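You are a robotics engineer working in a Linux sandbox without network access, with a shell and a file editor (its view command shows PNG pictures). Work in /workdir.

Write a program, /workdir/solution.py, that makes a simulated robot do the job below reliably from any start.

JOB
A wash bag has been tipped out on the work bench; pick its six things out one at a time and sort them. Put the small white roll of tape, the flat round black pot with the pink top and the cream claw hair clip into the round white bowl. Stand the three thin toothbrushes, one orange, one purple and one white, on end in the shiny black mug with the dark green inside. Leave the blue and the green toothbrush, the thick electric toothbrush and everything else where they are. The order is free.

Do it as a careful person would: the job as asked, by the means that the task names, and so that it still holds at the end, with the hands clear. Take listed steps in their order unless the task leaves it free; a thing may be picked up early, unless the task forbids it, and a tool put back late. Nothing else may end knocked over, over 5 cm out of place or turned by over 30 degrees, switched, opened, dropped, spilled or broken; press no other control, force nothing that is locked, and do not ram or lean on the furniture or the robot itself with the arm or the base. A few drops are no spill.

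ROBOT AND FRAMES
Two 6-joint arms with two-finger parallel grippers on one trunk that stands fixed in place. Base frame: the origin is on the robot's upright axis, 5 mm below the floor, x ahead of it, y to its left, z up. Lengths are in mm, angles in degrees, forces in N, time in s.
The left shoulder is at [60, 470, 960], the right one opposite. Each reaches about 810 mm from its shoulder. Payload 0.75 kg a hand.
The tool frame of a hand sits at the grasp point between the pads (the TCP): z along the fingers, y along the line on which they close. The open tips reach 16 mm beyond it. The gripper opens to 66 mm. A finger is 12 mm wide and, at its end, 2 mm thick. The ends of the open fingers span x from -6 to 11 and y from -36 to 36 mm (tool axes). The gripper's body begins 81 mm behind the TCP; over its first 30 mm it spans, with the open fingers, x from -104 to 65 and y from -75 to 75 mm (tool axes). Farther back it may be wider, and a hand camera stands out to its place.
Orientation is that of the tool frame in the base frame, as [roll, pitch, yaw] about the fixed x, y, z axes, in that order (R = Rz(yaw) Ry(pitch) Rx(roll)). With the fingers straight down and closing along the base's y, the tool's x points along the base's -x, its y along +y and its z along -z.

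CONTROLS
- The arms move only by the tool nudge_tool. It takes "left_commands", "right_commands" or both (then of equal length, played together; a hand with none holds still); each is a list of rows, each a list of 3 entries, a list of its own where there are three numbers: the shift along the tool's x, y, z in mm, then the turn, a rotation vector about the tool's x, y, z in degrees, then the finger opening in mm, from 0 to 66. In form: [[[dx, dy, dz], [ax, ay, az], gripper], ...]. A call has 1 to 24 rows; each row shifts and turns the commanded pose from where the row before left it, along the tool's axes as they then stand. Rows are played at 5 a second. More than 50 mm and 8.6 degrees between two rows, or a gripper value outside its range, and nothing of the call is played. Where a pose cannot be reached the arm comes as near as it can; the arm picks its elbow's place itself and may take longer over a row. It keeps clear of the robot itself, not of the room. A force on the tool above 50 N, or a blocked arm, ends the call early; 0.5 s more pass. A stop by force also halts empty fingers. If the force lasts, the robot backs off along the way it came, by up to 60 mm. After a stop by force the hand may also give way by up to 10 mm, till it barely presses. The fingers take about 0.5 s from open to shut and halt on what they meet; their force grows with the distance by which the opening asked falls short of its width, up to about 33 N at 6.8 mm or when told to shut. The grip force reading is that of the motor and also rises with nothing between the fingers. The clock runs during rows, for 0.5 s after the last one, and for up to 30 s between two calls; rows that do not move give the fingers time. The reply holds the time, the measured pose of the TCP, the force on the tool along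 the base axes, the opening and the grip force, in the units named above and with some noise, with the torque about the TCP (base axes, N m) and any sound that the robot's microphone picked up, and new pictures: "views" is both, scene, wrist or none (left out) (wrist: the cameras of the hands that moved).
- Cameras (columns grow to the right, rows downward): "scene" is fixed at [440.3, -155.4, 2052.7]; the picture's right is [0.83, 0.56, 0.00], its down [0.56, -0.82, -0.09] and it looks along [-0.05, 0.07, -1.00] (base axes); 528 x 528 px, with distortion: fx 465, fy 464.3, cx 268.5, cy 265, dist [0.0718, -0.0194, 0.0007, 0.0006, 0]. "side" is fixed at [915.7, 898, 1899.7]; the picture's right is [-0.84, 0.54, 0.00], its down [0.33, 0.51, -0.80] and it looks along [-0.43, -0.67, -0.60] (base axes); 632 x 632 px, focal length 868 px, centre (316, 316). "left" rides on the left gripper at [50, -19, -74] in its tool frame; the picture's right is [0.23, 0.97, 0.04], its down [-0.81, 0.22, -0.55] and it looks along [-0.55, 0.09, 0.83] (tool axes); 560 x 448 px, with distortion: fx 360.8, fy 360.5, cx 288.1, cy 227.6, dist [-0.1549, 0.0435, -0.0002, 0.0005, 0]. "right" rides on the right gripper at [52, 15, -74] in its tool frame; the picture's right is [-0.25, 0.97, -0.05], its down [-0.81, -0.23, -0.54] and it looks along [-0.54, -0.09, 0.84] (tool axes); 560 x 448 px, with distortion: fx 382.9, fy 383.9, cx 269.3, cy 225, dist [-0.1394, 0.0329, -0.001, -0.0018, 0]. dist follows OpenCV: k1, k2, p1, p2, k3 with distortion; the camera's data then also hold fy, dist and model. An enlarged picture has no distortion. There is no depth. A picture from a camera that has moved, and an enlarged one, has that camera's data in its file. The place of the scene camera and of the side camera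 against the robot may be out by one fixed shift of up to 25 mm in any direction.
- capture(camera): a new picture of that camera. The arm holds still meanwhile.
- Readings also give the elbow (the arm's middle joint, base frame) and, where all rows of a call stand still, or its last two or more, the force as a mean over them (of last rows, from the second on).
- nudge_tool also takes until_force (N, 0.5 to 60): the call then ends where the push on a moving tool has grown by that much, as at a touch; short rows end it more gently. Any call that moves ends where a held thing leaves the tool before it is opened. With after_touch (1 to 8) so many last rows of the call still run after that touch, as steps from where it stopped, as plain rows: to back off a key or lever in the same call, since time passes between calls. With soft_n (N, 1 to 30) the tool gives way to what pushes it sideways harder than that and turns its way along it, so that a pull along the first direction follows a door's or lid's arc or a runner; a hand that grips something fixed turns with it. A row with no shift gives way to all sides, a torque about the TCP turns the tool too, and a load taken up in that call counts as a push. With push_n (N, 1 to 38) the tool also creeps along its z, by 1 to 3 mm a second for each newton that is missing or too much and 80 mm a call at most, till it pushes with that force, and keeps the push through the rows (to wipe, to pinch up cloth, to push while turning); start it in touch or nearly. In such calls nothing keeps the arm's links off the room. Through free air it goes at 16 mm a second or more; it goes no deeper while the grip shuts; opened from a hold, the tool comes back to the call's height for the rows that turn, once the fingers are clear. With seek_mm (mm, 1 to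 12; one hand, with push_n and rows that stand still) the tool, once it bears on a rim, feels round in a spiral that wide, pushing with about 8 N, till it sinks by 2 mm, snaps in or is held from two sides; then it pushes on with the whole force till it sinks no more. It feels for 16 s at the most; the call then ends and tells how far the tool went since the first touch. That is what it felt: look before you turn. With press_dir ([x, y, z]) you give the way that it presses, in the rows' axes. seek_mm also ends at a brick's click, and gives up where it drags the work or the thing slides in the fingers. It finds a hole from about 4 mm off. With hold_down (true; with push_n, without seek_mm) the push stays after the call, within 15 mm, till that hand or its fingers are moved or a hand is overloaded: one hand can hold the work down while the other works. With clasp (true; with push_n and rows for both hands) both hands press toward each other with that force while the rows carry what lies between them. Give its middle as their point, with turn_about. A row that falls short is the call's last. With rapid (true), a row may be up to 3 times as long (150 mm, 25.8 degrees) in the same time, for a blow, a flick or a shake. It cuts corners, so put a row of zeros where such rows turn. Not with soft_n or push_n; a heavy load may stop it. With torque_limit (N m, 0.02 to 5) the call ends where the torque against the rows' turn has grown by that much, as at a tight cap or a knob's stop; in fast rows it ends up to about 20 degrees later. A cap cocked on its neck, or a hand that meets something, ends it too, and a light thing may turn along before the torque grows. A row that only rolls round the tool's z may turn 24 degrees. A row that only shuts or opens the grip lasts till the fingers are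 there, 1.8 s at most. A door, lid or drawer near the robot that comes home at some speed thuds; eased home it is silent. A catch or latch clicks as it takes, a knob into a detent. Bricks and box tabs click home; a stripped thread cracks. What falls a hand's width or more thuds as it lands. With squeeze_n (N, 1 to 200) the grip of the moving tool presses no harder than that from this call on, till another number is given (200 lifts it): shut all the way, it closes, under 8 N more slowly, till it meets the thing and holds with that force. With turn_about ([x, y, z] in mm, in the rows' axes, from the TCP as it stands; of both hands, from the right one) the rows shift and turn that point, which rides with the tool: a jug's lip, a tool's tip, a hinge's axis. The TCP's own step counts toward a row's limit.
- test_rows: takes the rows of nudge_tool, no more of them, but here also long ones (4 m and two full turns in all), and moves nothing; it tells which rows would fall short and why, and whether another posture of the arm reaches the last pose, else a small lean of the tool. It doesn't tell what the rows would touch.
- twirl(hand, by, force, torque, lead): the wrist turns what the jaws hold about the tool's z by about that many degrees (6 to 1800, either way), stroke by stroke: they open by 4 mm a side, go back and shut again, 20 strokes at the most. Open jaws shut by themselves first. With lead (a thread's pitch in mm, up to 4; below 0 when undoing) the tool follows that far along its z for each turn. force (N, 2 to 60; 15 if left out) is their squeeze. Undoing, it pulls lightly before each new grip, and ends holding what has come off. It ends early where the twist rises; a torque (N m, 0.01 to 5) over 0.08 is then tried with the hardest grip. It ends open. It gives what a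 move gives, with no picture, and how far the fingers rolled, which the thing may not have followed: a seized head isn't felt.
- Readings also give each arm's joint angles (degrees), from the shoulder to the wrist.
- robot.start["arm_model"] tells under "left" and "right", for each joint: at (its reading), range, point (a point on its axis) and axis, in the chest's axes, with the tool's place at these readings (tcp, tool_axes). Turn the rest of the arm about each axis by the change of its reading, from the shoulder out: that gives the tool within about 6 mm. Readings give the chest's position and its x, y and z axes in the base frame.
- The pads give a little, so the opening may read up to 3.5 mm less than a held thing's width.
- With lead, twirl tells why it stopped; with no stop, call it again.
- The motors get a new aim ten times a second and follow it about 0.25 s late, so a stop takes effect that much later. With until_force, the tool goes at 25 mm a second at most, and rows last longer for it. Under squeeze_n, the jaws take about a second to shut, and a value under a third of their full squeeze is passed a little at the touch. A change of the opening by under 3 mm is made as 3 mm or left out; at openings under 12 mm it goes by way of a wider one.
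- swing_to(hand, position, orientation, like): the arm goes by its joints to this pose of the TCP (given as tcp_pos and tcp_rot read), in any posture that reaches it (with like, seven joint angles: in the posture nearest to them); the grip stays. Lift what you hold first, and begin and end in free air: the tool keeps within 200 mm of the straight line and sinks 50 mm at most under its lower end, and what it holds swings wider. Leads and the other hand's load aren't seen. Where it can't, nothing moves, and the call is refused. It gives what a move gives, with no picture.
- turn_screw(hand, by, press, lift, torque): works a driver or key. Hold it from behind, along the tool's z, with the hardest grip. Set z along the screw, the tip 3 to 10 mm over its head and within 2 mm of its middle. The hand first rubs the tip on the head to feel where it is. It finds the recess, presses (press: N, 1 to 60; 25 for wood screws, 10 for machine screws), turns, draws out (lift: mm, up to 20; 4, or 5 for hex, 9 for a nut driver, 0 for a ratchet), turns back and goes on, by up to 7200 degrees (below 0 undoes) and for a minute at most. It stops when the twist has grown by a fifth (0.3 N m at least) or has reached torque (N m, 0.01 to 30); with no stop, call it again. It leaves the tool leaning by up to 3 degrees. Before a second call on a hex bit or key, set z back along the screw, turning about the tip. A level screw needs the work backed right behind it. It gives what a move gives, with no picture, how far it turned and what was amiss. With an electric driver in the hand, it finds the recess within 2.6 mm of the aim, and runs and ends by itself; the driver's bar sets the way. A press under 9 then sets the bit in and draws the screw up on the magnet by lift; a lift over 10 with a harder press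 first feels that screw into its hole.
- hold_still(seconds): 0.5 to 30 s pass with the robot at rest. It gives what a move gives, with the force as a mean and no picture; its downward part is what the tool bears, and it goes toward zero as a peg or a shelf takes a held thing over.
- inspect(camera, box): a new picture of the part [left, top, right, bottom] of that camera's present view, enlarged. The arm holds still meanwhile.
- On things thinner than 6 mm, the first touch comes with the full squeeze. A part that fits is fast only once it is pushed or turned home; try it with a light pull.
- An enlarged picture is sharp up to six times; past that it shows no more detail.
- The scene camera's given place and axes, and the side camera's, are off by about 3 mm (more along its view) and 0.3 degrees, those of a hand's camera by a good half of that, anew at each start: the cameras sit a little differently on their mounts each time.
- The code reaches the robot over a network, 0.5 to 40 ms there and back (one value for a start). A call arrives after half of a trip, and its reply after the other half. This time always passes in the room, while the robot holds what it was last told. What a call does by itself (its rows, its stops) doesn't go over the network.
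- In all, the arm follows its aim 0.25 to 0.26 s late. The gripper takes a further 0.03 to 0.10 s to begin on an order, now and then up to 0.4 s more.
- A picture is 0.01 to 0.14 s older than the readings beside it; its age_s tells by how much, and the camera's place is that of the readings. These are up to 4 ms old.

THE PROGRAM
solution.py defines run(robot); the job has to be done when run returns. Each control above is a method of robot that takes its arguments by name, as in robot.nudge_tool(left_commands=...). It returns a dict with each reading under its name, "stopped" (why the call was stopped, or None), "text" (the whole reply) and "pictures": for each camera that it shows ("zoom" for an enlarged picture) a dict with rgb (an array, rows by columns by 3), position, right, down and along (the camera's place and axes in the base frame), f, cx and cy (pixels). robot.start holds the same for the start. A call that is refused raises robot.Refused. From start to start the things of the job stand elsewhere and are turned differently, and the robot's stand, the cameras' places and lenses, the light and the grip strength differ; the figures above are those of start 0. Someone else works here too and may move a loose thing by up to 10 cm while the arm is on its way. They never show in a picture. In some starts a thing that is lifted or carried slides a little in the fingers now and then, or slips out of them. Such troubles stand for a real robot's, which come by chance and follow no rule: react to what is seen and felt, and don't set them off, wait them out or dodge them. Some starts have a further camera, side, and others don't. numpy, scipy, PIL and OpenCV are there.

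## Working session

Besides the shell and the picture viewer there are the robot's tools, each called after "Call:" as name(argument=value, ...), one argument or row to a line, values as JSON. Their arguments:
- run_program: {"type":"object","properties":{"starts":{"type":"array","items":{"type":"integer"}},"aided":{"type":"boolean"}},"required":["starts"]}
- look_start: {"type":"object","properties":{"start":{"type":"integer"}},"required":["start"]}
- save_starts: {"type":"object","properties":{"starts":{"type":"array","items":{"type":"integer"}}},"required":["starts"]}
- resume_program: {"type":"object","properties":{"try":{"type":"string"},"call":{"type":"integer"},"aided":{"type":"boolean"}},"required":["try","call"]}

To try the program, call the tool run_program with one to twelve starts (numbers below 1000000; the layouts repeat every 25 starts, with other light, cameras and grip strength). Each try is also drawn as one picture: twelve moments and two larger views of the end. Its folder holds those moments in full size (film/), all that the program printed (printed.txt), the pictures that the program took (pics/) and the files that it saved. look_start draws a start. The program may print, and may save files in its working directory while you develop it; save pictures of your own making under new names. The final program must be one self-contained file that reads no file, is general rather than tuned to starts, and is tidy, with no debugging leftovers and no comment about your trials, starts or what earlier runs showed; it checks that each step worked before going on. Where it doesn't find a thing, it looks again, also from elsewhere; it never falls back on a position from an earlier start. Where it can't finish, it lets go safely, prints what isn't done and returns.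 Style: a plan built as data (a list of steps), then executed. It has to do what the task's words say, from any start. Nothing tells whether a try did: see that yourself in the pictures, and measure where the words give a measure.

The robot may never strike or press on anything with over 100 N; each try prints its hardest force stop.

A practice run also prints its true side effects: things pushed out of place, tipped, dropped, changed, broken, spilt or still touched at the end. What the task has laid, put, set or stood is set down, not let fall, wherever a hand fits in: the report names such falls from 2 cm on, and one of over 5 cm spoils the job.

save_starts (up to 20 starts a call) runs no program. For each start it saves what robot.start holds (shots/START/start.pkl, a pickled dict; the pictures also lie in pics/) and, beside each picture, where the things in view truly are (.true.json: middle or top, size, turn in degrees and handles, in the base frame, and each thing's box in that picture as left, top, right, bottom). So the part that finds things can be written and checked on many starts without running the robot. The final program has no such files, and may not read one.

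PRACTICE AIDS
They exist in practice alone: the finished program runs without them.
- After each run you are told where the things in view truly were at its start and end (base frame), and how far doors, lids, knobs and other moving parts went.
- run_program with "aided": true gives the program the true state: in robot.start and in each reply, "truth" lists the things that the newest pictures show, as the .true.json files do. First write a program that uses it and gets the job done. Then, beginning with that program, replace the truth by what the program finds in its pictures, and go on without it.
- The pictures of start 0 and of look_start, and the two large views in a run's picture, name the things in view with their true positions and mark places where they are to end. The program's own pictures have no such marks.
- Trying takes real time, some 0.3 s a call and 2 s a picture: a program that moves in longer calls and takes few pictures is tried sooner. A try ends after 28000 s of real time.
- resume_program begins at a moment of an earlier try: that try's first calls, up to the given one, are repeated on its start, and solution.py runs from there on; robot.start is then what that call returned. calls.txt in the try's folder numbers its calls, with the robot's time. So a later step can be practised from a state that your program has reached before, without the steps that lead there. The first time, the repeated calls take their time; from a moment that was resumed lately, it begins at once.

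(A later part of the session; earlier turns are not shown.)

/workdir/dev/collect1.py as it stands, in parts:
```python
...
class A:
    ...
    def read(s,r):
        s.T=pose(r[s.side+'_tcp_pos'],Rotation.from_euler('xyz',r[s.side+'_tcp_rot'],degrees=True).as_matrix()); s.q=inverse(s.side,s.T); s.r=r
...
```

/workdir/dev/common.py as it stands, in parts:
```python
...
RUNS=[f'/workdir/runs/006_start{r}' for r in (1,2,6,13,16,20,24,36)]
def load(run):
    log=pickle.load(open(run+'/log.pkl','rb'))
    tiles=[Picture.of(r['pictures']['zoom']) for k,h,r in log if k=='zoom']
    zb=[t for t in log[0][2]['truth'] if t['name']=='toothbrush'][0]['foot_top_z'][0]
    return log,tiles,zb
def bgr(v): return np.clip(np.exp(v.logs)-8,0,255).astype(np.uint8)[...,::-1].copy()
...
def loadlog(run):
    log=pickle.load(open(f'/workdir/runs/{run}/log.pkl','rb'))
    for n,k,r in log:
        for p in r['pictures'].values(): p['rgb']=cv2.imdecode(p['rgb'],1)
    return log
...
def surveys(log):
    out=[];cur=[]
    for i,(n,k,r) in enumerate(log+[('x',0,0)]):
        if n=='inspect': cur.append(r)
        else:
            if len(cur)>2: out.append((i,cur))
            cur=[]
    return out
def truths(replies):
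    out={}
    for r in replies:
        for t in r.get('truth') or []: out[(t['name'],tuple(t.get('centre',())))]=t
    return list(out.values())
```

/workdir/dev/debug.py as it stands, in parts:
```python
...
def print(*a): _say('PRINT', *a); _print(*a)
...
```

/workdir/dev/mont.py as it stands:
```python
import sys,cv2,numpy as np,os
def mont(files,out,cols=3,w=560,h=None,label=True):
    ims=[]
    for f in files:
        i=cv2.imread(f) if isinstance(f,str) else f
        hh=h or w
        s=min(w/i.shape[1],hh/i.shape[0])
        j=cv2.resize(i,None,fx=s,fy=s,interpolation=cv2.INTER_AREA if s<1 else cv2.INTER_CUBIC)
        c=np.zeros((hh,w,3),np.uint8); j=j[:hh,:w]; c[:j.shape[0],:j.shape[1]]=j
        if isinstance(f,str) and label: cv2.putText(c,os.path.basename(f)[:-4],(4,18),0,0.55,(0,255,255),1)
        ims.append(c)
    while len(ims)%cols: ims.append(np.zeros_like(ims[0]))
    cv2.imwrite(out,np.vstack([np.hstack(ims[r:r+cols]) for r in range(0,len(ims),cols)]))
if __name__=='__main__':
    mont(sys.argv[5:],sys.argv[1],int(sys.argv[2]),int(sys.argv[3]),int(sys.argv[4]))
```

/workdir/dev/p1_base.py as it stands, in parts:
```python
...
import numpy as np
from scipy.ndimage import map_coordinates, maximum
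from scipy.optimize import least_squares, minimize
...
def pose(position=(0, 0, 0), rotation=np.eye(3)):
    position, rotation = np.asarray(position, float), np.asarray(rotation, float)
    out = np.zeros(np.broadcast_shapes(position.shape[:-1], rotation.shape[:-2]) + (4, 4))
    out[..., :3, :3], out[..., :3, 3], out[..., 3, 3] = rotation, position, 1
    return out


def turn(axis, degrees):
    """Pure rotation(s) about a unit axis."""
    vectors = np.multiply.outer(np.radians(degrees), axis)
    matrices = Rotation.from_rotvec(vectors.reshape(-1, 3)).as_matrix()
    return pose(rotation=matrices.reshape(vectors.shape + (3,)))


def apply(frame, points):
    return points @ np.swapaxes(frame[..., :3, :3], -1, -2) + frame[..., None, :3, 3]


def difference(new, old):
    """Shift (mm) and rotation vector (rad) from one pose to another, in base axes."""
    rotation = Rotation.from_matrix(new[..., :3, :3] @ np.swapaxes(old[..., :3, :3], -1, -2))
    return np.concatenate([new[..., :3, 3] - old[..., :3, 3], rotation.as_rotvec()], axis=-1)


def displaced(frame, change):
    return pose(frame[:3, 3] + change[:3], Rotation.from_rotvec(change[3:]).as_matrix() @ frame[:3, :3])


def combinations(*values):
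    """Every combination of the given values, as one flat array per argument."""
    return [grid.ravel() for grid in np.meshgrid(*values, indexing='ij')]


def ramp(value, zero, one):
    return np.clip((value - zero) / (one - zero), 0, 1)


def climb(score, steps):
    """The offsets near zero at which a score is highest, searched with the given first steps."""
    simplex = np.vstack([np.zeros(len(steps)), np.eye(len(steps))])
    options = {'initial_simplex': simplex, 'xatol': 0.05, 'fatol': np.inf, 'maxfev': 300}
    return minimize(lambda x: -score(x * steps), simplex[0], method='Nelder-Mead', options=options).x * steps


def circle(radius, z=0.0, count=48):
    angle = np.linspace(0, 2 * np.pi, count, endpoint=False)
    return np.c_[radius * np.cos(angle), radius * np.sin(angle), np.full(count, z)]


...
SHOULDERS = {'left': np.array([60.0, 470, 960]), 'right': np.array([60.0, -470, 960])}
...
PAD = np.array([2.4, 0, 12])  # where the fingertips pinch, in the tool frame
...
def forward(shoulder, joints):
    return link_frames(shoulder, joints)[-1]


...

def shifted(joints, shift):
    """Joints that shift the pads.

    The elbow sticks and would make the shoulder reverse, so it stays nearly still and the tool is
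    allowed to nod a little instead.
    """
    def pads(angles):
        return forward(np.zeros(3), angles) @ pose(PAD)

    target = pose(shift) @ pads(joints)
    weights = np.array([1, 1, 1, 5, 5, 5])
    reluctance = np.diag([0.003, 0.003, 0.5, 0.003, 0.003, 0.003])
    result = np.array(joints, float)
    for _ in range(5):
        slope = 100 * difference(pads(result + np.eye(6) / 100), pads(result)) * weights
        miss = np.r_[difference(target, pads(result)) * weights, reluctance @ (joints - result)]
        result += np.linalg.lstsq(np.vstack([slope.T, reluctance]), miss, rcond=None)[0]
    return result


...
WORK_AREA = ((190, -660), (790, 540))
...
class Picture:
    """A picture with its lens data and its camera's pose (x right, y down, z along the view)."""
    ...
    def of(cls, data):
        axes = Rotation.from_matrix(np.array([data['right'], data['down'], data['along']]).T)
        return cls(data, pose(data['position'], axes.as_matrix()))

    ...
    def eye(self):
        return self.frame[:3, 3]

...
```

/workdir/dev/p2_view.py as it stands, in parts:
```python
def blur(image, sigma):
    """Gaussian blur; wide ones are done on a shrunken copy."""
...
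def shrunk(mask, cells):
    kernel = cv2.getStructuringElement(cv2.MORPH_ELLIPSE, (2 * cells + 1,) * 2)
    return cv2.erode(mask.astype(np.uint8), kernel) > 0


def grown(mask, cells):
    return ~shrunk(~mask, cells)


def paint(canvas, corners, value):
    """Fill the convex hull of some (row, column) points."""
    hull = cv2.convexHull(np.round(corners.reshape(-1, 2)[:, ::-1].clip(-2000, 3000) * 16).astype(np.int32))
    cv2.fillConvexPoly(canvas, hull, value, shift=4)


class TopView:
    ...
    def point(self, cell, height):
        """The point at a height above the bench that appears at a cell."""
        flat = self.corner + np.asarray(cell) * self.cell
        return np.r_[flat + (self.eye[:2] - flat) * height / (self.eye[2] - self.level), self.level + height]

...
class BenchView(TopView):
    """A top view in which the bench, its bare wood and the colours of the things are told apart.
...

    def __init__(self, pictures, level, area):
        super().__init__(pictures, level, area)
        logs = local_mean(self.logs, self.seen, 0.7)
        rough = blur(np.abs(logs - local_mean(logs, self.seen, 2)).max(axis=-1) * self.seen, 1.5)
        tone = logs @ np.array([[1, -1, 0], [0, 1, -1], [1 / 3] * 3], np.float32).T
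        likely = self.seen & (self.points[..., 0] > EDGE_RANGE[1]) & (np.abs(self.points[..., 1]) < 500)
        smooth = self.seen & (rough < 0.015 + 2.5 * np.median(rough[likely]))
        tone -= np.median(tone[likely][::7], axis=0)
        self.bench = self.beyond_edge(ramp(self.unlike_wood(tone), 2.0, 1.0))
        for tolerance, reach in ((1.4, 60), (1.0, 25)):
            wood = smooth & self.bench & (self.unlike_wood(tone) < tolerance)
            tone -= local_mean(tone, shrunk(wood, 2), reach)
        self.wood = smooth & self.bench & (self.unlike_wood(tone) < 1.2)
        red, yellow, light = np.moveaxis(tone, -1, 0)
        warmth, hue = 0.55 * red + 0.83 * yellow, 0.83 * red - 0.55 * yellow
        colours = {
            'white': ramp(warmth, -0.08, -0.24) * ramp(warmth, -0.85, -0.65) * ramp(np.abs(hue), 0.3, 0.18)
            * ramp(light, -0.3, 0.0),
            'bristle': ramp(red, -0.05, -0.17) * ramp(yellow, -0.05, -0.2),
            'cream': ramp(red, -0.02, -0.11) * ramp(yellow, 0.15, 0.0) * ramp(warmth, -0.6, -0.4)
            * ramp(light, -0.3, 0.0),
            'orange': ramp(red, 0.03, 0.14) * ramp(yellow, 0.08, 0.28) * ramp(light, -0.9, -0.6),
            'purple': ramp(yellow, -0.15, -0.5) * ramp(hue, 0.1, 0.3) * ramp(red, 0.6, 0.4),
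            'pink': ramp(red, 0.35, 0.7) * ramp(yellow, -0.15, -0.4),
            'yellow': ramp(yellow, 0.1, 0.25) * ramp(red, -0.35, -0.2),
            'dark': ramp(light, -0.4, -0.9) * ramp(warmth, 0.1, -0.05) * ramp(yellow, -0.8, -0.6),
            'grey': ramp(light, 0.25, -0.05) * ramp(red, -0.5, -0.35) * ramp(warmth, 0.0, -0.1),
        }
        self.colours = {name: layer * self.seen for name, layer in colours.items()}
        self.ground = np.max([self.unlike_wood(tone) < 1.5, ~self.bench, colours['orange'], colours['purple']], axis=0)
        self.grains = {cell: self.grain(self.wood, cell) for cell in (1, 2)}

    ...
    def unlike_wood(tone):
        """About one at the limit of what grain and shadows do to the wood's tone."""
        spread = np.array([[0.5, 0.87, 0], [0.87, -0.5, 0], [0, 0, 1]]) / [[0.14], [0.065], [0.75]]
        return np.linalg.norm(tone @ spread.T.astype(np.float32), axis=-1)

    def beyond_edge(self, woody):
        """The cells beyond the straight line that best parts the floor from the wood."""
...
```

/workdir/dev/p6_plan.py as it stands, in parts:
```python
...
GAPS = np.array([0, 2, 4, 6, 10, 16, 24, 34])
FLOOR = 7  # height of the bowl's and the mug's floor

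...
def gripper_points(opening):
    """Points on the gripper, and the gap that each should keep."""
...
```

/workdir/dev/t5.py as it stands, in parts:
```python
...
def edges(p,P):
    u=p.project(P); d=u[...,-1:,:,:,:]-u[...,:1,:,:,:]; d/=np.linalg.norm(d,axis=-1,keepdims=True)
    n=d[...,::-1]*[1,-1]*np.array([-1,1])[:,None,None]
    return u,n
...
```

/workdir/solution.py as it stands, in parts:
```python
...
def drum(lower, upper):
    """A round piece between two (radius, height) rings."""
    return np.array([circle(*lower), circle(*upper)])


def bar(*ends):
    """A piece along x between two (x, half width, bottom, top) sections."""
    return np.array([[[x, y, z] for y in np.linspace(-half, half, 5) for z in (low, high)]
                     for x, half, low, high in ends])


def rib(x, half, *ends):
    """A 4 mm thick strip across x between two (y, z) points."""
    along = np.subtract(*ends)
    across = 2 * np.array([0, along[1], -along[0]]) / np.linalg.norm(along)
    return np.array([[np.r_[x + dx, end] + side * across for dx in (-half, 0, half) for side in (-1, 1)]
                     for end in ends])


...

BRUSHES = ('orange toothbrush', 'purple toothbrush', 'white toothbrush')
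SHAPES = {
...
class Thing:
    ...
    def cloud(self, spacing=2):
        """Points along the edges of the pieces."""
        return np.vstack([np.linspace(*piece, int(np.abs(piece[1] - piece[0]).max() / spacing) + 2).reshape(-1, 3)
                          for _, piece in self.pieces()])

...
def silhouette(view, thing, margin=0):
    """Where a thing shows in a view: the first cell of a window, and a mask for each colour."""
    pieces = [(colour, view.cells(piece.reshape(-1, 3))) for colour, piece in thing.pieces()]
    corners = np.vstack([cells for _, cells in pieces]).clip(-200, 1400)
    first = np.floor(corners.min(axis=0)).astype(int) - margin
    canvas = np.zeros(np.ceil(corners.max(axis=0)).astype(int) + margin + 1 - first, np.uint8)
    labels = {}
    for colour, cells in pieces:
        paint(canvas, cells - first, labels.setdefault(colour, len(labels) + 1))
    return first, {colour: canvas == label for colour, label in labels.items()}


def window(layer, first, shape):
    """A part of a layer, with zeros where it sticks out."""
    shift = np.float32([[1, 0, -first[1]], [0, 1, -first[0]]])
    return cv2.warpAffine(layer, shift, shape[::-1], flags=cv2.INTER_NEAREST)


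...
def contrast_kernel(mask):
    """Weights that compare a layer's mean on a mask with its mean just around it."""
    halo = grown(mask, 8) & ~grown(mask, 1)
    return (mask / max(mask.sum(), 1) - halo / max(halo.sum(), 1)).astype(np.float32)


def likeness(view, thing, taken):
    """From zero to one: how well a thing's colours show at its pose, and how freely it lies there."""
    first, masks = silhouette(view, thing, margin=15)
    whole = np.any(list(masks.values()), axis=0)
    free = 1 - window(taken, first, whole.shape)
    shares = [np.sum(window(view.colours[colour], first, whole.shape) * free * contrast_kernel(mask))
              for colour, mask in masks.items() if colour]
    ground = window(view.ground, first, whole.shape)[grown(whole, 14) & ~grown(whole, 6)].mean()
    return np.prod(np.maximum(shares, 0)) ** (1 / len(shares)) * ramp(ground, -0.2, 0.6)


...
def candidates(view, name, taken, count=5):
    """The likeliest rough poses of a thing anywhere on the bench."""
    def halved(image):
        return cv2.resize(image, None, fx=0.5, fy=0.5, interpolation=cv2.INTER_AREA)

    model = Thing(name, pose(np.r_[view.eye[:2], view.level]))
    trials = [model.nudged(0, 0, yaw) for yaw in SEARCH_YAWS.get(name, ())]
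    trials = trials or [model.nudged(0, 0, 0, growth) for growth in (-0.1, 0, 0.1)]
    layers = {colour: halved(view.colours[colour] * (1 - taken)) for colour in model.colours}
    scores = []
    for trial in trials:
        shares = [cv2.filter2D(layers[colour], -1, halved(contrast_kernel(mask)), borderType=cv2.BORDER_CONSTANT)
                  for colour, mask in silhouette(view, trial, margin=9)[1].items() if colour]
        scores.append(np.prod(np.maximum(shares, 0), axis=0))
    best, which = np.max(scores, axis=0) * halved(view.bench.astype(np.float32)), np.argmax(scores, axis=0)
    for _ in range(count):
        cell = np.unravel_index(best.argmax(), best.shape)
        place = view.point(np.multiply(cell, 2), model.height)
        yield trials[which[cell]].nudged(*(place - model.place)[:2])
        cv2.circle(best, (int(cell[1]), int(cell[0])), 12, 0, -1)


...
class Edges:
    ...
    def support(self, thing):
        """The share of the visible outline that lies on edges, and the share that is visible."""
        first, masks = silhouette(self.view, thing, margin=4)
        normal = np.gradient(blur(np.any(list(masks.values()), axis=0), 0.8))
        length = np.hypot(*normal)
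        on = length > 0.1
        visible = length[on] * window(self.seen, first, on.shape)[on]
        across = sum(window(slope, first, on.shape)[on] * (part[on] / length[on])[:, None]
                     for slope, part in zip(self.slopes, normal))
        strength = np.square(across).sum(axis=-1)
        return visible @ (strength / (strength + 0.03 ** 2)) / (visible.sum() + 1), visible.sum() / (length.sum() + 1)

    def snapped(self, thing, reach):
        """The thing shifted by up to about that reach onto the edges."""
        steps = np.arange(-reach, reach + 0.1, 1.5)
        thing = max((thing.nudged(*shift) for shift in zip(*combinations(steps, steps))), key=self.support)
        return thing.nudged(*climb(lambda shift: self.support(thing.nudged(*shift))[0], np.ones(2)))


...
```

```bash
cd /workdir && mkdir -p dev/v1 && cp dev/p[0-9]_*.py dev/debug.py dev/v1/ && python3 - <<'E'
import re
def sub(f,a,b):
    s=open(f).read(); assert s.count(a)==1,(f,a,s.count(a)); open(f,'w').write(s.replace(a,b))
f='dev/p1_base.py'
sub(f,'''    vectors = np.multiply.outer(np.radians(degrees), axis)
    matrices = Rotation.from_rotvec(vectors.reshape(-1, 3)).as_matrix()
    return pose(rotation=matrices.reshape(vectors.shape + (3,)))
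''','''    angle, cross = np.radians(degrees)[..., None, None], np.cross(np.eye(3), axis)
    return pose(rotation=np.eye(3) + np.sin(angle) * cross + (1 - np.cos(angle)) * (cross @ cross))
''')
sub(f,'''def shifted(joints, shift):
    """Joints that shift the pads.
''','''def shifted(joints, shift, point=PAD):
    """Joints that shift a point of the tool frame.
''')
sub(f,'''    def pads(angles):
        return forward(np.zeros(3), angles) @ pose(PAD)

    target = pose(shift) @ pads(joints)''','''    def frame(angles):
        return forward(np.zeros(3), angles) @ pose(point)

    target = pose(shift) @ frame(joints)''')
sub(f,'''difference(pads(result + np.eye(6) / 100), pads(result))''','''difference(frame(result + np.eye(6) / 100), frame(result))''')
sub(f,'''difference(target, pads(result))''','''difference(target, frame(result))''')
f='dev/p2_view.py'
sub(f,'''    def __init__(self, pictures, level, area):
        super().__init__(pictures, level, area)''','''    def __init__(self, pictures, level, bench=None):
        super().__init__(pictures, level, WORK_AREA)''')
sub(f,'''        self.bench = self.beyond_edge(ramp(self.unlike_wood(tone), 2.0, 1.0))
''','''        self.bench = self.beyond_edge(ramp(self.unlike_wood(tone), 2.0, 1.0)) if bench is None else bench
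''')
sub(f,'''        colours = {
''','''        self.colours = {
''')
sub(f,'''        self.colours = {name: layer * self.seen for name, layer in colours.items()}
''','')
E
cat > dev/p3_things.py <<'E'


# -------------------------------------------------------------------- things

@dataclass(frozen=True)
class Hold:
    """Where a thing may be pinched: at which x, with the tips how high, and with how much play a side."""
    x: float
    tip: float
    width: float
    play: float
    cost: float = 0.0


@dataclass(frozen=True)
class Shape:
    """A thing lying on one of its faces, with the origin in the middle of its underside.

    The pieces are (colour, corners); each is convex and spans two outlines with equally many corners.
    Round shapes have no yaws to tell apart.
    """
    pieces: list
    holds: tuple = ()
    yaws: range = ()


def drum(lower, upper):
    """A round piece between two (radius, height) rings."""
    return np.array([circle(*lower), circle(*upper)])


def bar(*ends):
    """A piece along x between two (x, half width, bottom, top) sections."""
    return np.array([[[x, y, z] for y in np.linspace(-half, half, 5) for z in (low, high)]
                     for x, half, low, high in ends])


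def rib(x, half, *ends):
    """A 4 mm thick strip across x between two (y, z) points."""
    along = np.subtract(*ends)
    across = 2 * np.array([0, along[1], -along[0]]) / np.linalg.norm(along)
    return np.array([[np.r_[x + dx, end] + side * across for dx in (-half, 0, half) for side in (-1, 1)]
                     for end in ends])


def tipped(pieces, roll):
    """The same pieces rolled onto another face."""
    corners = apply(turn(X, roll), np.vstack([piece.reshape(-1, 3) for _, piece in pieces]))
    frame = pose(-corners.min(axis=0) - np.ptp(corners, axis=0) * (0.5, 0.5, 0)) @ turn(X, roll)
    return [(colour, apply(frame, piece)) for colour, piece in pieces]


def pot_shapes():
    body, top, holds = ('dark', drum((27.5, 0), (27.5, 17))), drum((0, 18.7), (22.5, 18.7)), (Hold(0, 3, 55, 7),)
    return [Shape([body, ('pink', top)], holds), Shape([body, (None, top)], holds)]


def tape_shapes():
    roll, core = ('white', drum((21, 0), (20.5, 16.5))), ('grey', drum((0, 16.5), (10, 16.5)))
    return [Shape([roll, core], (Hold(0, 4, 42, 7), Hold(0, 8, 42, 7, 1))),
            Shape(tipped([roll], 90), (Hold(0, 18, 16.5, 9),), range(0, 180, 15))]


def brush_shapes(colour):
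    """The head points along x. The holds with little play are for brushes that lie close together."""
    sections = [(-92, 4, 1, 8), (-39, 7, 0, 9.5), (20, 6, 0, 9), (58, 2.7, 1, 6)]
    head = bar((60, 6, 0, 6), (92, 6, 0, 6)), bar((65, 5, 5, 15), (92, 5, 5, 15))
    pieces = [(colour, bar(*ends)) for ends in zip(sections, sections[1:])] + [('bristle', piece) for piece in head]
    holds = (Hold(-22, 2, 13.5, 6.5, 0.6), Hold(5, 2, 12.5, 6.5, 0.1), Hold(20, 2, 12, 6.5), Hold(32, 2, 10, 6.5, 0.4),
             Hold(-60, 2, 11.5, 4, 3), Hold(20, 2, 12, 3.5, 1.2), Hold(48, 1, 7, 4, 2.5))
    return [Shape(pieces, holds, range(0, 360, 6))]


def clip_shapes():
    half = [rib(0, 27, (1.2, 23), (5.8, 23)), rib(0, 14, (4, 24), (12, 37))]
    for x in (-20.5, -5, 11, 26.5):
        half += [rib(x, 2, (4, 23), (17, 13)), rib(x, 2, (17, 13), (-7, 2))]
    pieces = [('cream', piece * (side, side, 1)) for piece in half for side in (-1, 1)]
    return [Shape(pieces, (Hold(0, 24, 26, 13),), range(0, 180, 15)),
            Shape(tipped(pieces, 101), (Hold(0, 6, 39, 8),), range(0, 360, 15))]


BRUSHES = ('orange toothbrush', 'purple toothbrush', 'white toothbrush')
# The first shape of each thing is its usual one.
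SHAPES = {
    'bowl': [Shape([('white', drum((46, 0), (75, 61.5)))])],
    'mug': [Shape([(None, drum((41, 0), (46.5, 100))), ('dark', drum((45, 100), (46.5, 100)))])],
    'pot': pot_shapes(),
    'tape': tape_shapes(),
    **{name: brush_shapes(name.split()[0]) for name in BRUSHES},
    'clip': clip_shapes(),
}
SCALE_RANGE = (0.82, 1.22)
FLOOR = 4  # height of the bowl's and the mug's floor


@dataclass
class Thing:
    name: str
    shape: Shape
    frame: np.ndarray
    scale: float = 1.0

    @property
    def place(self):
        return self.frame[:3, 3]

    @property
    def radius(self):
        return self.scale * max(piece[..., 0].max() for _, piece in self.shape.pieces)

    @property
    def height(self):
        return self.scale * max(piece[..., 2].max() for _, piece in self.shape.pieces)

    @property
    def colours(self):
        return {colour for colour, _ in self.shape.pieces if colour}

    def pieces(self):
        return [(colour, apply(self.frame, piece * self.scale)) for colour, piece in self.shape.pieces]

    def cloud(self, spacing=2):
        """Points along the edges of the pieces."""
        return np.vstack([np.linspace(*piece, int(np.abs(piece[1] - piece[0]).max() / spacing) + 2).reshape(-1, 3)
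                          for _, piece in self.pieces()])

    def at(self, frame):
        return replace(self, frame=frame)

    def nudged(self, dx, dy, yaw=0.0, growth=0.0):
        frame = displaced(self.frame, np.array([dx, dy, 0, 0, 0, np.radians(yaw)]))
        return replace(self, frame=frame, scale=float(np.clip(self.scale + growth, *SCALE_RANGE)))


def resting(thing, level, others):
    """A round thing raised and tilted so that it rests as low as it can on a level and the others."""
    foot = np.r_[thing.place[:2], level]
    support = np.vstack([circle(thing.radius)] + [other.cloud() - foot for other in others])
    support = support[np.hypot(*support[:, :2].T) < thing.radius + 1]
    slopes = np.transpose(combinations(*[np.linspace(-0.4, 0.4, 17)] * 2))
    heights = np.max(support[:, 2] - slopes @ support[:, :2].T, axis=1)
    best = np.argmin(heights + np.linalg.norm(slopes, axis=1))
    return thing.at(displaced(pose(foot), np.r_[heights[best] * Z, slopes[best, 1], -slopes[best, 0], 0]))


def standing(brush, mug, heading, back, aside, gap, spin):
    """Poses of a brush that stands in the mug and leans toward a heading, up to a gap from the rim.

    Its foot is set back and aside from the middle of the floor, and it is spun about itself.
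    """
    reach = back + np.sqrt(np.maximum((mug.radius - 8 - gap) ** 2 - np.square(aside), 0))
    lean = np.degrees(np.arctan2(reach, mug.height - FLOOR))
    foot = pose(mug.place + FLOOR * Z) @ turn(Z, heading) @ pose(np.stack([-back, aside, 0 * back], axis=-1))
    return foot @ turn(Y, lean - 90) @ turn(X, spin) @ pose((brush.radius, 0, -4.5))


# ------------------------------------------------------------ finding things

def silhouette(view, thing, margin=0):
    """Where a thing shows in a view: the first cell of a window, and a mask for each colour."""
    pieces = [(colour, view.cells(piece.reshape(-1, 3))) for colour, piece in thing.pieces()]
    corners = np.vstack([cells for _, cells in pieces]).clip(-200, 1400)
    first = np.floor(corners.min(axis=0)).astype(int) - margin
    canvas = np.zeros(np.ceil(corners.max(axis=0)).astype(int) + margin + 1 - first, np.uint8)
    labels = {}
    for colour, cells in pieces:
        paint(canvas, cells - first, labels.setdefault(colour, len(labels) + 1))
    return first, {colour: canvas == label for colour, label in labels.items()}


def window(layer, first, shape):
    """A part of a layer, with zeros where it sticks out."""
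    shift = np.float32([[1, 0, -first[1]], [0, 1, -first[0]]])
    return cv2.warpAffine(layer, shift, shape[::-1], flags=cv2.INTER_NEAREST)


def covered(view, things):
    canvas = np.zeros(view.seen.shape, np.uint8)
    for thing in things:
        for _, piece in thing.pieces():
            paint(canvas, view.cells(piece), 1)
    return canvas > 0


def contrast_kernel(mask):
    """Weights that compare a layer's mean on a mask with its mean just around it."""
    halo = grown(mask, 8) & ~binary_fill_holes(grown(mask, 1))
    return (mask / max(mask.sum(), 1) - halo / max(halo.sum(), 1)).astype(np.float32)


class Finder:
    """Looks for things by their colours, in those cells of a bench view that aren't taken."""

    def __init__(self, view, taken):
        self.view, self.free = view, (view.bench & view.seen & ~taken).astype(np.float32)

    def likeness(self, thing):
        """From zero to one: how well a thing's colours show at its pose, and how freely it lies there."""
        first, masks = silhouette(self.view, thing, margin=15)
        whole = np.any(list(masks.values()), axis=0)
        free = window(self.free, first, whole.shape)
        shares = [np.sum(window(self.view.colours[colour], first, whole.shape) * free * contrast_kernel(mask))
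                  for colour, mask in masks.items() if colour]
        ground = window(self.view.ground, first, whole.shape)[grown(whole, 14) & ~grown(whole, 6)].mean()
        usual = 1 if thing.shape is SHAPES[thing.name][0] else 0.85
        return usual * np.prod(np.maximum(shares, 0)) ** (1 / len(shares)) * ramp(ground, -0.2, 0.6)

    def cover(self, thing, toll=0.35):
        """The area of its own colours that a thing covers, less a toll on all its area."""
        first, masks = silhouette(self.view, thing)
        return sum((window(self.view.colours[colour], first, mask.shape)[mask] - toll)
                   @ window(self.free, first, mask.shape)[mask] for colour, mask in masks.items() if colour)

    def fitted(self, thing):
        """The thing shifted, turned and sized to cover its colours best; with its likeness first."""
        for _ in range(2):
            thing = thing.nudged(*climb(lambda change: self.cover(thing.nudged(*change)), np.array([3, 3, 4, 0.05])))
        return self.likeness(thing), thing

    def candidates(self, name, shape, count=4):
        """The likeliest rough poses of a thing anywhere on the bench."""
        def halved(image):
            return cv2.resize(image, None, fx=0.5, fy=0.5, interpolation=cv2.INTER_AREA)

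        model = Thing(name, shape, pose(np.r_[self.view.eye[:2], self.view.level]))
        trials = [model.nudged(0, 0, yaw) for yaw in shape.yaws]
        trials = trials or [model.nudged(0, 0, 0, growth) for growth in (-0.1, 0, 0.1)]
        layers = {colour: halved(self.view.colours[colour] * self.free) for colour in model.colours}
        scores = []
        for trial in trials:
            shares = [cv2.filter2D(layers[colour], -1, 4 * halved(contrast_kernel(mask)))
                      for colour, mask in silhouette(self.view, trial, margin=9)[1].items() if colour]
            scores.append(np.prod(np.maximum(shares, 0), axis=0))
        best, which = np.max(scores, axis=0) ** (1 / len(layers)), np.argmax(scores, axis=0)
        for _ in range(count):
            cell = np.unravel_index(best.argmax(), best.shape)
            if best[cell] > 0.2:
                place = self.view.point(np.multiply(cell, 2), model.height)
                yield trials[which[cell]].nudged(*(place - model.place)[:2])
            cv2.circle(best, (int(cell[1]), int(cell[0])), 12, 0, -1)

    def find(self, name, last=None, least=0.45):
        """A thing on the bench, where it last was or else anywhere; None if nothing is enough like it."""
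        if last:
            yaw = np.degrees(np.arctan2(last.frame[1, 0], last.frame[0, 0]))
            score, thing = self.fitted(last.at(pose(np.r_[last.place[:2], self.view.level]) @ turn(Z, yaw)))
            if score > 0.65:
                return thing
        fits = [self.fitted(guess) for shape in SHAPES[name] for guess in self.candidates(name, shape)]
        return max(fits + [(least, None)], key=lambda fit: fit[0])[1]

    def in_mug(self, brush, mug):
        """A brush as it leans in the mug."""
        stances = combinations(range(0, 360, 8), (0, 16, 30), (-16, -8, 0, 8, 16))
        return max(map(brush.at, standing(brush, mug, *stances, gap=0, spin=0)), key=lambda one: self.cover(one, 0.15))


def new_area(views, containers):
    """The area (mm2) in and just around a container's mouth that has changed between two views."""
    radius = int(containers[0].radius * 1.12) + (20 if containers[0].name == 'mug' else -15)
    old, new = (blur(window(view.logs, view.cells(container.place + container.height * Z) - radius, (2 * radius,) * 2), 1)
                for view, container in zip(views, containers))
    new -= np.median((views[1].logs - views[0].logs)[views[0].wood][::9], axis=0)
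    nearby = np.ones((7, 7))
    change = np.maximum(new - cv2.dilate(old, nearby), cv2.erode(old, nearby) - new).max(axis=-1)
    return np.sum((change > 0.12) & (np.hypot(*(np.indices(change.shape) - radius)) < radius))


class Edges:
    """Tells how much of a thing's outline runs along edges in some pictures, whatever the colours."""

    def __init__(self, *pictures):
        self.layers = []
        for picture in pictures:
            slopes = np.gradient(blur(np.log(picture.data['rgb'] + 8.0), 1.0), axis=(0, 1))
            seen = shrunk(picture.hidden == 0, 3).astype(np.float32)
            self.layers.append((picture, seen, [np.ascontiguousarray(slope) for slope in slopes]))

    def support(self, thing):
        """The share of the visible outline that lies on edges, and the share that is visible."""
        backed = shown = 1e-6
        for picture, seen, slopes in self.layers:
            first, masks = silhouette(picture, thing, margin=4)
            normal = np.gradient(blur(np.any(list(masks.values()), axis=0), 0.8))
            length = np.hypot(*normal)
            on = length > 0.1
            visible = length[on] * window(seen, first, on.shape)[on] / (length.sum() + 1)
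            across = sum(window(slope, first, on.shape)[on] * (part[on] / length[on])[:, None]
                         for slope, part in zip(slopes, normal))
            strength = np.square(across).sum(axis=-1)
            backed, shown = backed + visible @ (strength / (strength + 0.03 ** 2)), shown + visible.sum()
        return backed / shown, shown

    def snapped(self, thing, reach):
        """The thing shifted by up to about that reach onto the edges."""
        def score(shift):
            return self.support(thing.nudged(*shift))[0] - 0.1 * np.sum(np.square(shift)) / reach ** 2

        steps = np.arange(-reach, reach + 0.1, 1.5)
        rough = max(np.transpose(combinations(steps, steps)), key=score)
        return thing.nudged(*(rough + climb(lambda change: score(rough + change), np.ones(2))))
E
sed -i 's/^from scipy.ndimage import map_coordinates, maximum/from scipy.ndimage import binary_fill_holes, map_coordinates, maximum/' dev/p1_base.py
cat > dev/t12.py <<'E'
exec(open('/workdir/dev/common.py').read())
TN={'bowl':'washing bowl','mug':'tooth mug','pot':'gel pot','tape':'tape roll','clip':'hair clip'}
SZ={'bowl':150,'mug':93,'pot':55,'tape':42,'clip':56}
def test(tag,pics,truth):
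    zb=min(t['foot_top_z'][0] for t in truth if t['name'] in('toothbrush','gel pot','washing bowl'))
    v=BenchView(pics,zb); taken=np.zeros(v.seen.shape,bool); out=[]; F={}
    for name in SHAPES:
        f=Finder(v,taken)
        C=[f.fitted(c) for sh in SHAPES[name] for c in f.candidates(name,sh)]
        sc,b=max(C,key=lambda c:c[0]); F[name]=b
        if sc>0.45: taken|=grown(covered(v,[b]),1)
        tr=min([t for t in truth if t['name']==TN.get(name,'toothbrush')] or [dict(centre=[0,0,0],size=[0])],key=lambda t:np.linalg.norm(t['centre'][:2]-b.place[:2]))
        S2=[max([s for s,c in C if np.linalg.norm(c.place-b.place)>25 and c.shape is sh]+[0]) for sh in SHAPES[name]]
        out.append('%s%s%s%.0f/%s(%.0f)'%('!'*int(np.linalg.norm(b.place[:2]-tr['centre'][:2])>32),name[:2],'~'*(b.shape is not SHAPES[name][0]),sc*100,','.join('%.0f'%(x*100) for x in S2),b.scale*SZ.get(name,184)-tr['size'][0]))
    print(tag,*out,flush=True)
if sys.argv[1]=='a':
  for run in RUNS:
    log,tiles,zb=load(run); test(run[-2:],tiles,log[0][2]['truth'])
  for s in (0,3,4,5,7,8):
    log=loadlog('008_start%d'%s); rs=surveys(log)[0][1]; test(s,[Picture.of(r['pictures']['zoom']) for r in rs],truths(rs+[log[0][2]]))
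else:
  for s in (9,10,11,12,14,15,17,18,19,21,22,23,39):
    r=pickle.load(open(f'shots/{s}/start.pkl','rb'))
    test(s,[Picture.of(r['pictures']['scene'])],json.load(open(f'shots/{s}/pics/000_scene.true.json'))['things'])
E
export OMP_NUM_THREADS=1; (python3 dev/t12.py b > /tmp/b.txt 2>&1 &) ; python3 dev/t12.py a; sleep 5; cat /tmp/b.txt
```

```text
Traceback (most recent call last):
  File "/workdir/dev/t12.py", line 24, in <module>
    test(s,[Picture.of(r['pictures']['scene'])],json.load(open(f'shots/{s}/pics/000_scene.true.json'))['things'])
    ~~~~^^^^^^^^^^^^^^^^^^^^^^^^^^^^^^^^^^^^^^^^^^^^^^^^^^^^^^^^^^^^^^^^^^^^^^^^^^^^^^^^^^^^^^^^^^^^^^^^^^^^^^^^^
  File "/workdir/dev/t12.py", line 6, in test
    v=BenchView(pics,zb); taken=np.zeros(v.seen.shape,bool); out=[]; F={}
  File "/workdir/dev/p2_view.py", line 108, in __init__
    self.ground = np.max([self.unlike_wood(tone) < 1.5, ~self.bench, colours['orange'], colours['purple']], axis=0)
                                                                     ^^^^^^^
NameError: name 'colours' is not defined. Did you mean: 'self.colours'?Traceback (most recent call last):
  File "/workdir/dev/t12.py", line 18, in <module>
    log,tiles,zb=load(run); test(run[-2:],tiles,log[0][2]['truth'])
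                            ~~~~^^^^^^^^^^^^^^^^^^^^^^^^^^^^^^^^^^^
  File "/workdir/dev/t12.py", line 6, in test
    v=BenchView(pics,zb); taken=np.zeros(v.seen.shape,bool); out=[]; F={}
  File "/workdir/dev/p2_view.py", line 108, in __init__
    self.ground = np.max([self.unlike_wood(tone) < 1.5, ~self.bench, colours['orange'], colours['purple']], axis=0)
                                                                     ^^^^^^^
NameError: name 'colours' is not defined. Did you mean: 'self.colours'?
```

```bash
cd /workdir && cat > dev/sub.py <<'E'
def sub(f,a,b):
    import glob
    f=glob.glob('/workdir/dev/%s*'%f)[0]
    s=open(f).read(); assert s.count(a)==1,(f,a,s.count(a)); open(f,'w').write(s.replace(a,b))
E
python3 - <<'E'
exec(open('dev/sub.py').read())
sub('p2','''        self.ground = np.max([self.unlike_wood(tone) < 1.5, ~self.bench, colours['orange'], colours['purple']], axis=0)
''','''        handles = np.maximum(self.colours['orange'], self.colours['purple'])
        self.ground = np.maximum((self.unlike_wood(tone) < 1.5) | ~self.bench, handles)
''')
E
export OMP_NUM_THREADS=1; (python3 dev/t12.py b > /tmp/b.txt 2>&1 &) ; python3 dev/t12.py a; sleep 5; cat /tmp/b.txt
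```

```text
t1 bo97/0(-0) mu96/0(-2) po82/0,0(-1) ta92/29,50(-1) or75/0(-9) pu77/0(-4) wh90/0(-23) cl79/43,37(-1)
t2 bo99/0(2) mu87/0(0) po80/0,8(-0) ta91/33,46(-0) or78/0(-6) pu72/0(-2) wh81/0(-2) cl79/36,35(-0)
t6 bo99/0(2) mu94/0(-1) po84/0,0(-1) ta92/38,50(-1) or67/0(-11) pu87/24(-1) wh86/0(-1) cl72/38,46(-1)
13 bo99/0(1) mu94/0(-1) po85/0,0(-1) ta89/33,49(0) or79/0(-1) pu84/0(-0) wh82/0(-4) cl77/38,40(-1)
16 bo99/0(2) mu94/0(-0) po81/0,15(-0) ta87/33,44(-1) or71/0(-12) pu64/0(-7) wh73/0(-5) cl74/44,40(-1)
20 bo99/19(2) mu88/0(-3) po74/0,16(-1) ta84/17,45(-1) or80/23(-3) pu88/0(0) wh84/20(-1) cl82/47,52(-0)
24 bo91/20(0) mu85/0(-2) po73/22,17(-1) ta90/24,49(-1) or61/0(-10) pu85/19(-1) wh84/0(-7) cl75/60,56(-1)
36 bo99/0(0) mu96/0(-3) po82/0,0(-1) ta96/29,49(-1) or66/0(-5) pu80/0(-7) wh82/0(-5) cl73/56,52(-1)
0 bo99/0(1) mu91/0(-2) po82/0,0(-1) ta95/29,48(-1) or84/0(-2) pu89/37(-3) wh86/0(-3) cl82/55,43(-1)
3 bo99/0(2) mu95/0(-1) po80/0,0(-0) ta85/24,47(-1) or82/0(1) pu90/23(0) wh88/0(1) cl84/47,45(0)
4 bo99/0(2) mu89/0(0) po83/0,0(-1) ta93/17,49(-0) or75/38(2) pu80/0(1) wh88/0(1) cl81/39,40(-1)
5 bo89/0(1) mu95/0(-3) po78/0,10(-1) ta98/31,49(-0) or76/0(-6) pu84/0(-2) wh87/0(-5) cl80/26,19(-1)
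7 bo99/0(1) mu96/0(-3) po79/0,7(-1) ta97/28,45(-0) or71/0(-7) pu83/12(-1) wh89/0(-1) cl84/51,50(0)
8 bo99/0(0) mu81/0(-6) po88/0,4(-1) ta94/21,56(-1) or87/0(-1) pu77/33(-0) wh87/0(-25) cl82/48,62(0)
9 bo94/0(2) mu95/0(-3) po74/0,18(-0) ta69/34,59(3) or71/0(-8) pu77/30(-1) wh81/0(1) cl64/55,53(-2)
10 bo99/0(4) mu81/47(-5) po66/0,40(0) ta91/42,60(1) or76/0(4) pu85/29(5) wh89/0(4) cl90/54,56(1)
11 bo92/0(0) mu96/0(-2) po80/0,0(-0) ta96/30,53(-1) or75/0(1) pu89/24(0) wh89/0(1) cl82/57,55(1)
12 bo95/0(2) mu93/0(-4) po56/0,0(1) ta86/23,75(0) or78/22(5) pu74/0(2) wh88/0(1) cl66/27,29(-1)
14 bo50/0(-15) mu94/26(-2) po64/0,18(-1) ta79/32,58(0) or61/24(-12) pu73/0(-2) wh82/0(-1) cl84/57,57(3)
15 bo99/0(4) mu92/0(-2) po64/0,31(-0) ta68/29,62(3) or68/27(-3) pu72/43(-2) wh74/0(-0) cl81/54,48(-1)
17 bo98/0(3) mu94/58(-2) po80/0,23(-1) ta95/37,49(-0) or74/23(5) pu89/31(5) wh85/0(6) cl79/50,50(0)
18 bo98/0(3) mu92/0(-3) po44/0,0(-1) ta79/31,64(0) or74/0(2) pu75/25(-3) wh83/0(0) cl78/56,50(-1)
19 bo95/0(3) mu97/0(-3) po69/0,30(0) ta87/17,57(-0) or67/30(-1) pu70/25(1) wh85/0(4) cl83/52,51(1)
21 bo99/0(3) mu93/41(-3) po73/0,38(-1) ta84/26,66(-0) or83/30(-0) pu75/0(1) wh88/0(2) cl76/68,58(0)
22 bo93/0(3) mu96/0(-4) po50/0,26(-2) ta86/35,65(1) or70/10(2) pu79/27(-1) wh87/0(4) cl87/52,44(1)
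23 bo99/0(3) mu97/0(-2) po69/0,0(-1) ta79/26,75(-0) or80/17(-1) pu87/27(2) wh86/0(5) cl82/51,49(1)
39 bo98/0(2) mu95/74(-4) po55/0,32(-0) ta78/37,67(0) or71/24(8) pu83/0(0) wh86/0(6) cl89/53,39(1)
```

```bash
cd /workdir && cat > dev/t14.py <<'E'
exec(open('/workdir/dev/common.py').read())
g=lambda a: cv2.cvtColor((np.asarray(a,np.float32)*255).astype(np.uint8),cv2.COLOR_GRAY2BGR)
ims=[]
for s,c in ((14,'white'),(18,'dark'),(39,'dark')):
    r=pickle.load(open(f'shots/{s}/start.pkl','rb')); truth=json.load(open(f'shots/{s}/pics/000_scene.true.json'))['things']
    zb=min(t['foot_top_z'][0] for t in truth if t['name'] in('toothbrush','gel pot','washing bowl'))
    v=BenchView([Picture.of(r['pictures']['scene'])],zb)
    ims+=[bgr(v),g(v.colours[c]*v.seen*(0.5+0.5*v.bench))]
mont(ims,'/tmp/a.png',2,700,350)
E
OMP_NUM_THREADS=1 python3 dev/t14.py
```

```text
(no output)
```

View /tmp/a.png

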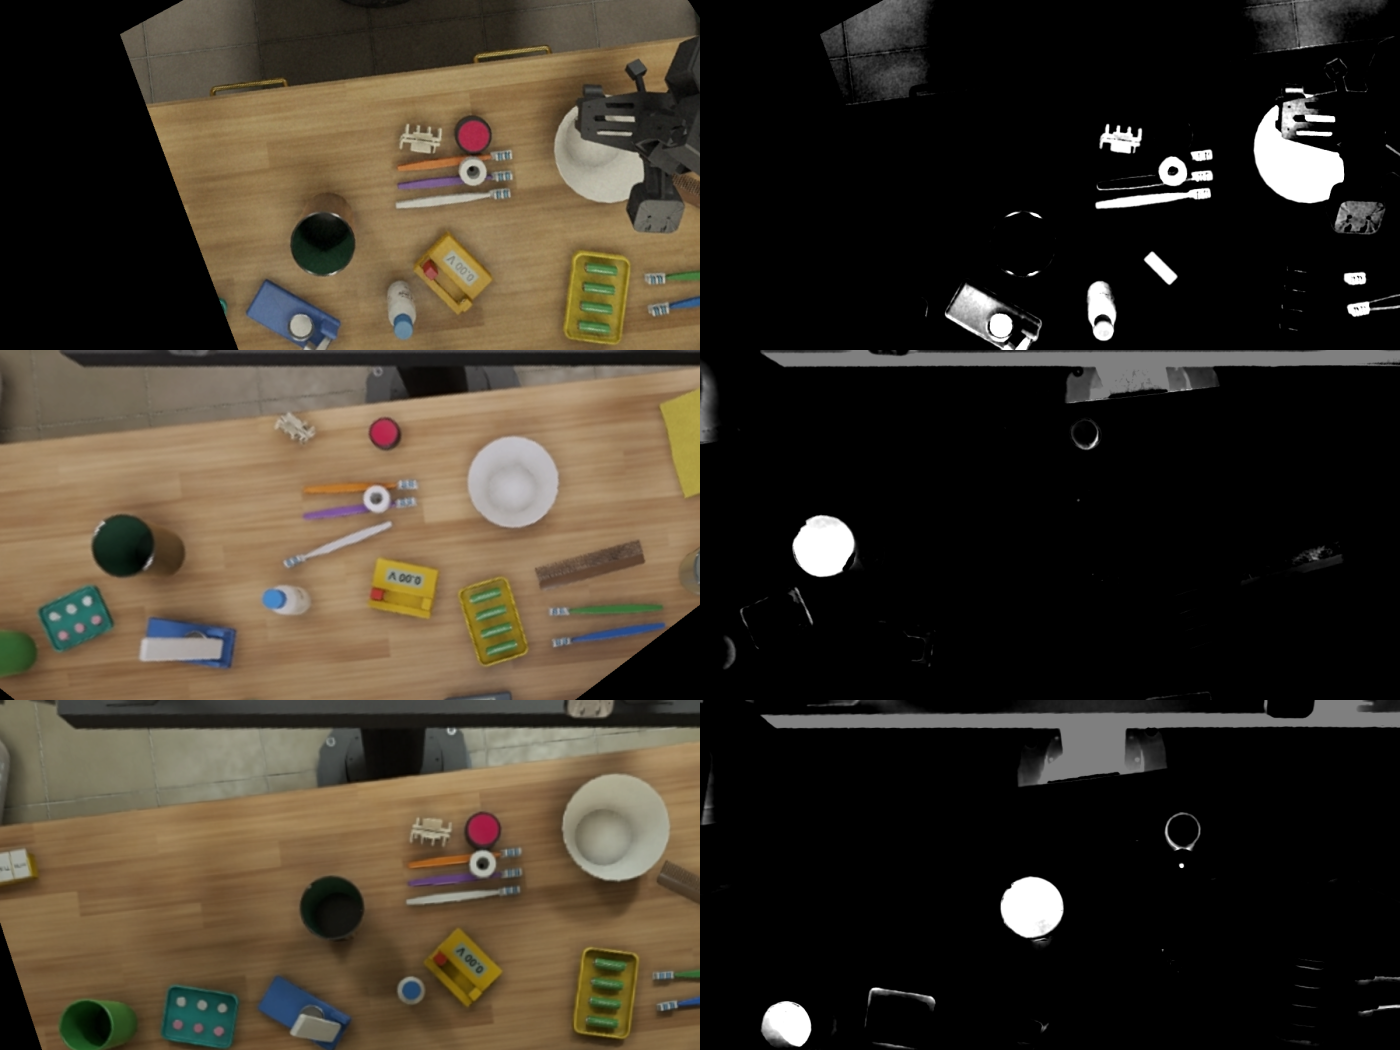

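```bash
cd /workdir && cat > dev/t19.py <<'E'
exec(open('/workdir/dev/common.py').read())
ims=[]
pts=gripper_points(66)[0]
res=[]
for s in range(40):
    r=pickle.load(open(f'shots/{s}/start.pkl','rb')); truth=json.load(open(f'shots/{s}/pics/000_scene.true.json'))['things']
    zb=min(t['foot_top_z'][0] for t in truth if t['name'] in('toothbrush','gel pot','washing bowl'))
    e=np.array(r['pictures']['scene']['position'])
    row=[]
    for side,sg in(('left',1),('right',-1)):
        for w in (15,30,45,60):
            p=apply(forward(SHOULDERS[side],[sg*w,-27,97,0,108,0]),pts)
            q=e[:2]+(p[:,:2]-e[:2])*((e[2]-zb)/(e[2]-p[:,2:]))
            row.append(np.max(np.minimum(q[:,0]-300,(480 if sg>0 else 580)-sg*q[:,1])))
    res.append(row)
    tall=[(t['name'],t['centre'],t['foot_top_z'][1]) for t in truth if 'foot_top_z' in t and t['foot_top_z'][1]>1050 and t['centre'][0]<520]
    if tall: print(s,tall)
    if 'side' in r['pictures'] and s<25: ims.append(r['pictures']['side']['rgb'][...,::-1].copy())
    if s in (39,17,10,21,8,24,2,14):
        v=BenchView([Picture.of(r['pictures']['scene'])],zb); f=Finder(v,np.zeros(v.seen.shape,bool))
        tone=v.logs@np.array([[1,-1,0],[0,1,-1],[1/3]*3]).T; tone-=np.median(tone[v.wood],axis=0)
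        for c in f.candidates('mug',SHAPES['mug'][0],6):
            sc,t=f.fitted(c); first,m=silhouette(v,t); m=m['dark']
            x=window(tone.astype(np.float32),first,m.shape)[m]
            res_s='%d %.2f %s %s'%(s,sc,t.place[:2].round(-1),np.percentile(x,[10,50,90],axis=0).T.round(1).tolist())
            if res_s[:22] not in globals().setdefault('seen_',set()): seen_.add(res_s[:22]); print(res_s)
print(np.max(res,axis=0))
mont(ims[:12],'/tmp/a.png',6,280,280)
E
OMP_NUM_THREADS=1 python3 dev/t19.py
```

```text
2 0.90 [ 530. -500.] [[-0.7, -0.4, -0.2], [-0.2, -0.0, 0.0], [-2.3, -1.5, -0.9]]
8 0.93 [ 580. -180.] [[-0.8, -0.6, -0.3], [-0.2, -0.0, 0.1], [-2.3, -1.6, -0.8]]
10 0.80 [ 500. -220.] [[-0.8, -0.6, -0.3], [-0.3, -0.1, -0.0], [-2.4, -1.9, -1.0]]
10 0.81 [ 500. -220.] [[-0.8, -0.6, -0.3], [-0.3, -0.1, -0.0], [-2.4, -1.8, -1.0]]
10 0.47 [330.  90.] [[-0.2, -0.2, -0.1], [-0.4, -0.3, -0.1], [-1.6, -0.6, 0.2]]
10 0.81 [ 510. -220.] [[-0.8, -0.6, -0.3], [-0.3, -0.1, -0.0], [-2.4, -1.8, -1.0]]
14 0.94 [ 560. -100.] [[-0.7, -0.6, -0.2], [-0.2, -0.1, 0.0], [-2.3, -1.3, -1.0]]
14 0.22 [360. 430.] [[-0.2, -0.2, -0.0], [-0.4, -0.3, -0.0], [-1.5, -1.1, -0.1]]
14 0.94 [ 570. -100.] [[-0.7, -0.6, -0.2], [-0.2, -0.1, 0.0], [-2.3, -1.3, -1.0]]
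14 0.22 [350. 430.] [[-0.2, -0.2, 0.0], [-0.4, -0.3, -0.0], [-1.5, -1.1, -0.1]]
17 0.94 [ 370. -190.] [[-0.8, -0.6, -0.2], [-0.3, -0.1, -0.0], [-2.5, -1.5, -1.0]]
17 0.58 [ 630. -560.] [[-1.1, -0.9, 0.0], [0.0, 0.4, 0.6], [-1.9, -1.2, 0.0]]
21 0.93 [ 530. -300.] [[-0.7, -0.6, -0.2], [-0.2, -0.0, 0.0], [-2.4, -1.5, -0.9]]
21 0.41 [ 360. -480.] [[-0.2, -0.1, -0.0], [-0.3, -0.2, -0.0], [-0.9, -0.6, 0.2]]
21 0.42 [ 360. -480.] [[-0.2, -0.1, -0.0], [-0.3, -0.2, -0.0], [-0.9, -0.6, 0.2]]
24 0.84 [ 320. -360.] [[-0.6, -0.5, -0.2], [-0.1, 0.0, 0.1], [-2.4, -1.1, -0.7]]
24 0.17 [ 270. -580.] [[-0.1, -0.1, 0.0], [-0.2, -0.1, 0.0], [-0.8, -0.3, 0.0]]
39 0.94 [560. -80.] [[-0.7, -0.3, -0.2], [-0.2, -0.1, 0.1], [-1.8, -1.4, -1.2]]
39 0.74 [ 740. -470.] [[-1.2, -1.1, -0.8], [0.2, 0.5, 0.7], [-2.2, -1.6, -0.7]]
39 0.95 [560. -80.] [[-0.7, -0.3, -0.2], [-0.2, -0.1, 0.1], [-1.8, -1.4, -1.2]]
39 0.72 [ 740. -470.] [[-1.2, -1.1, -0.8], [0.2, 0.5, 0.7], [-2.2, -1.6, -0.7]]
[  -9.9  -77.6 -135.2 -193.2   -9.5  -59.8 -112.9 -158.5]
```

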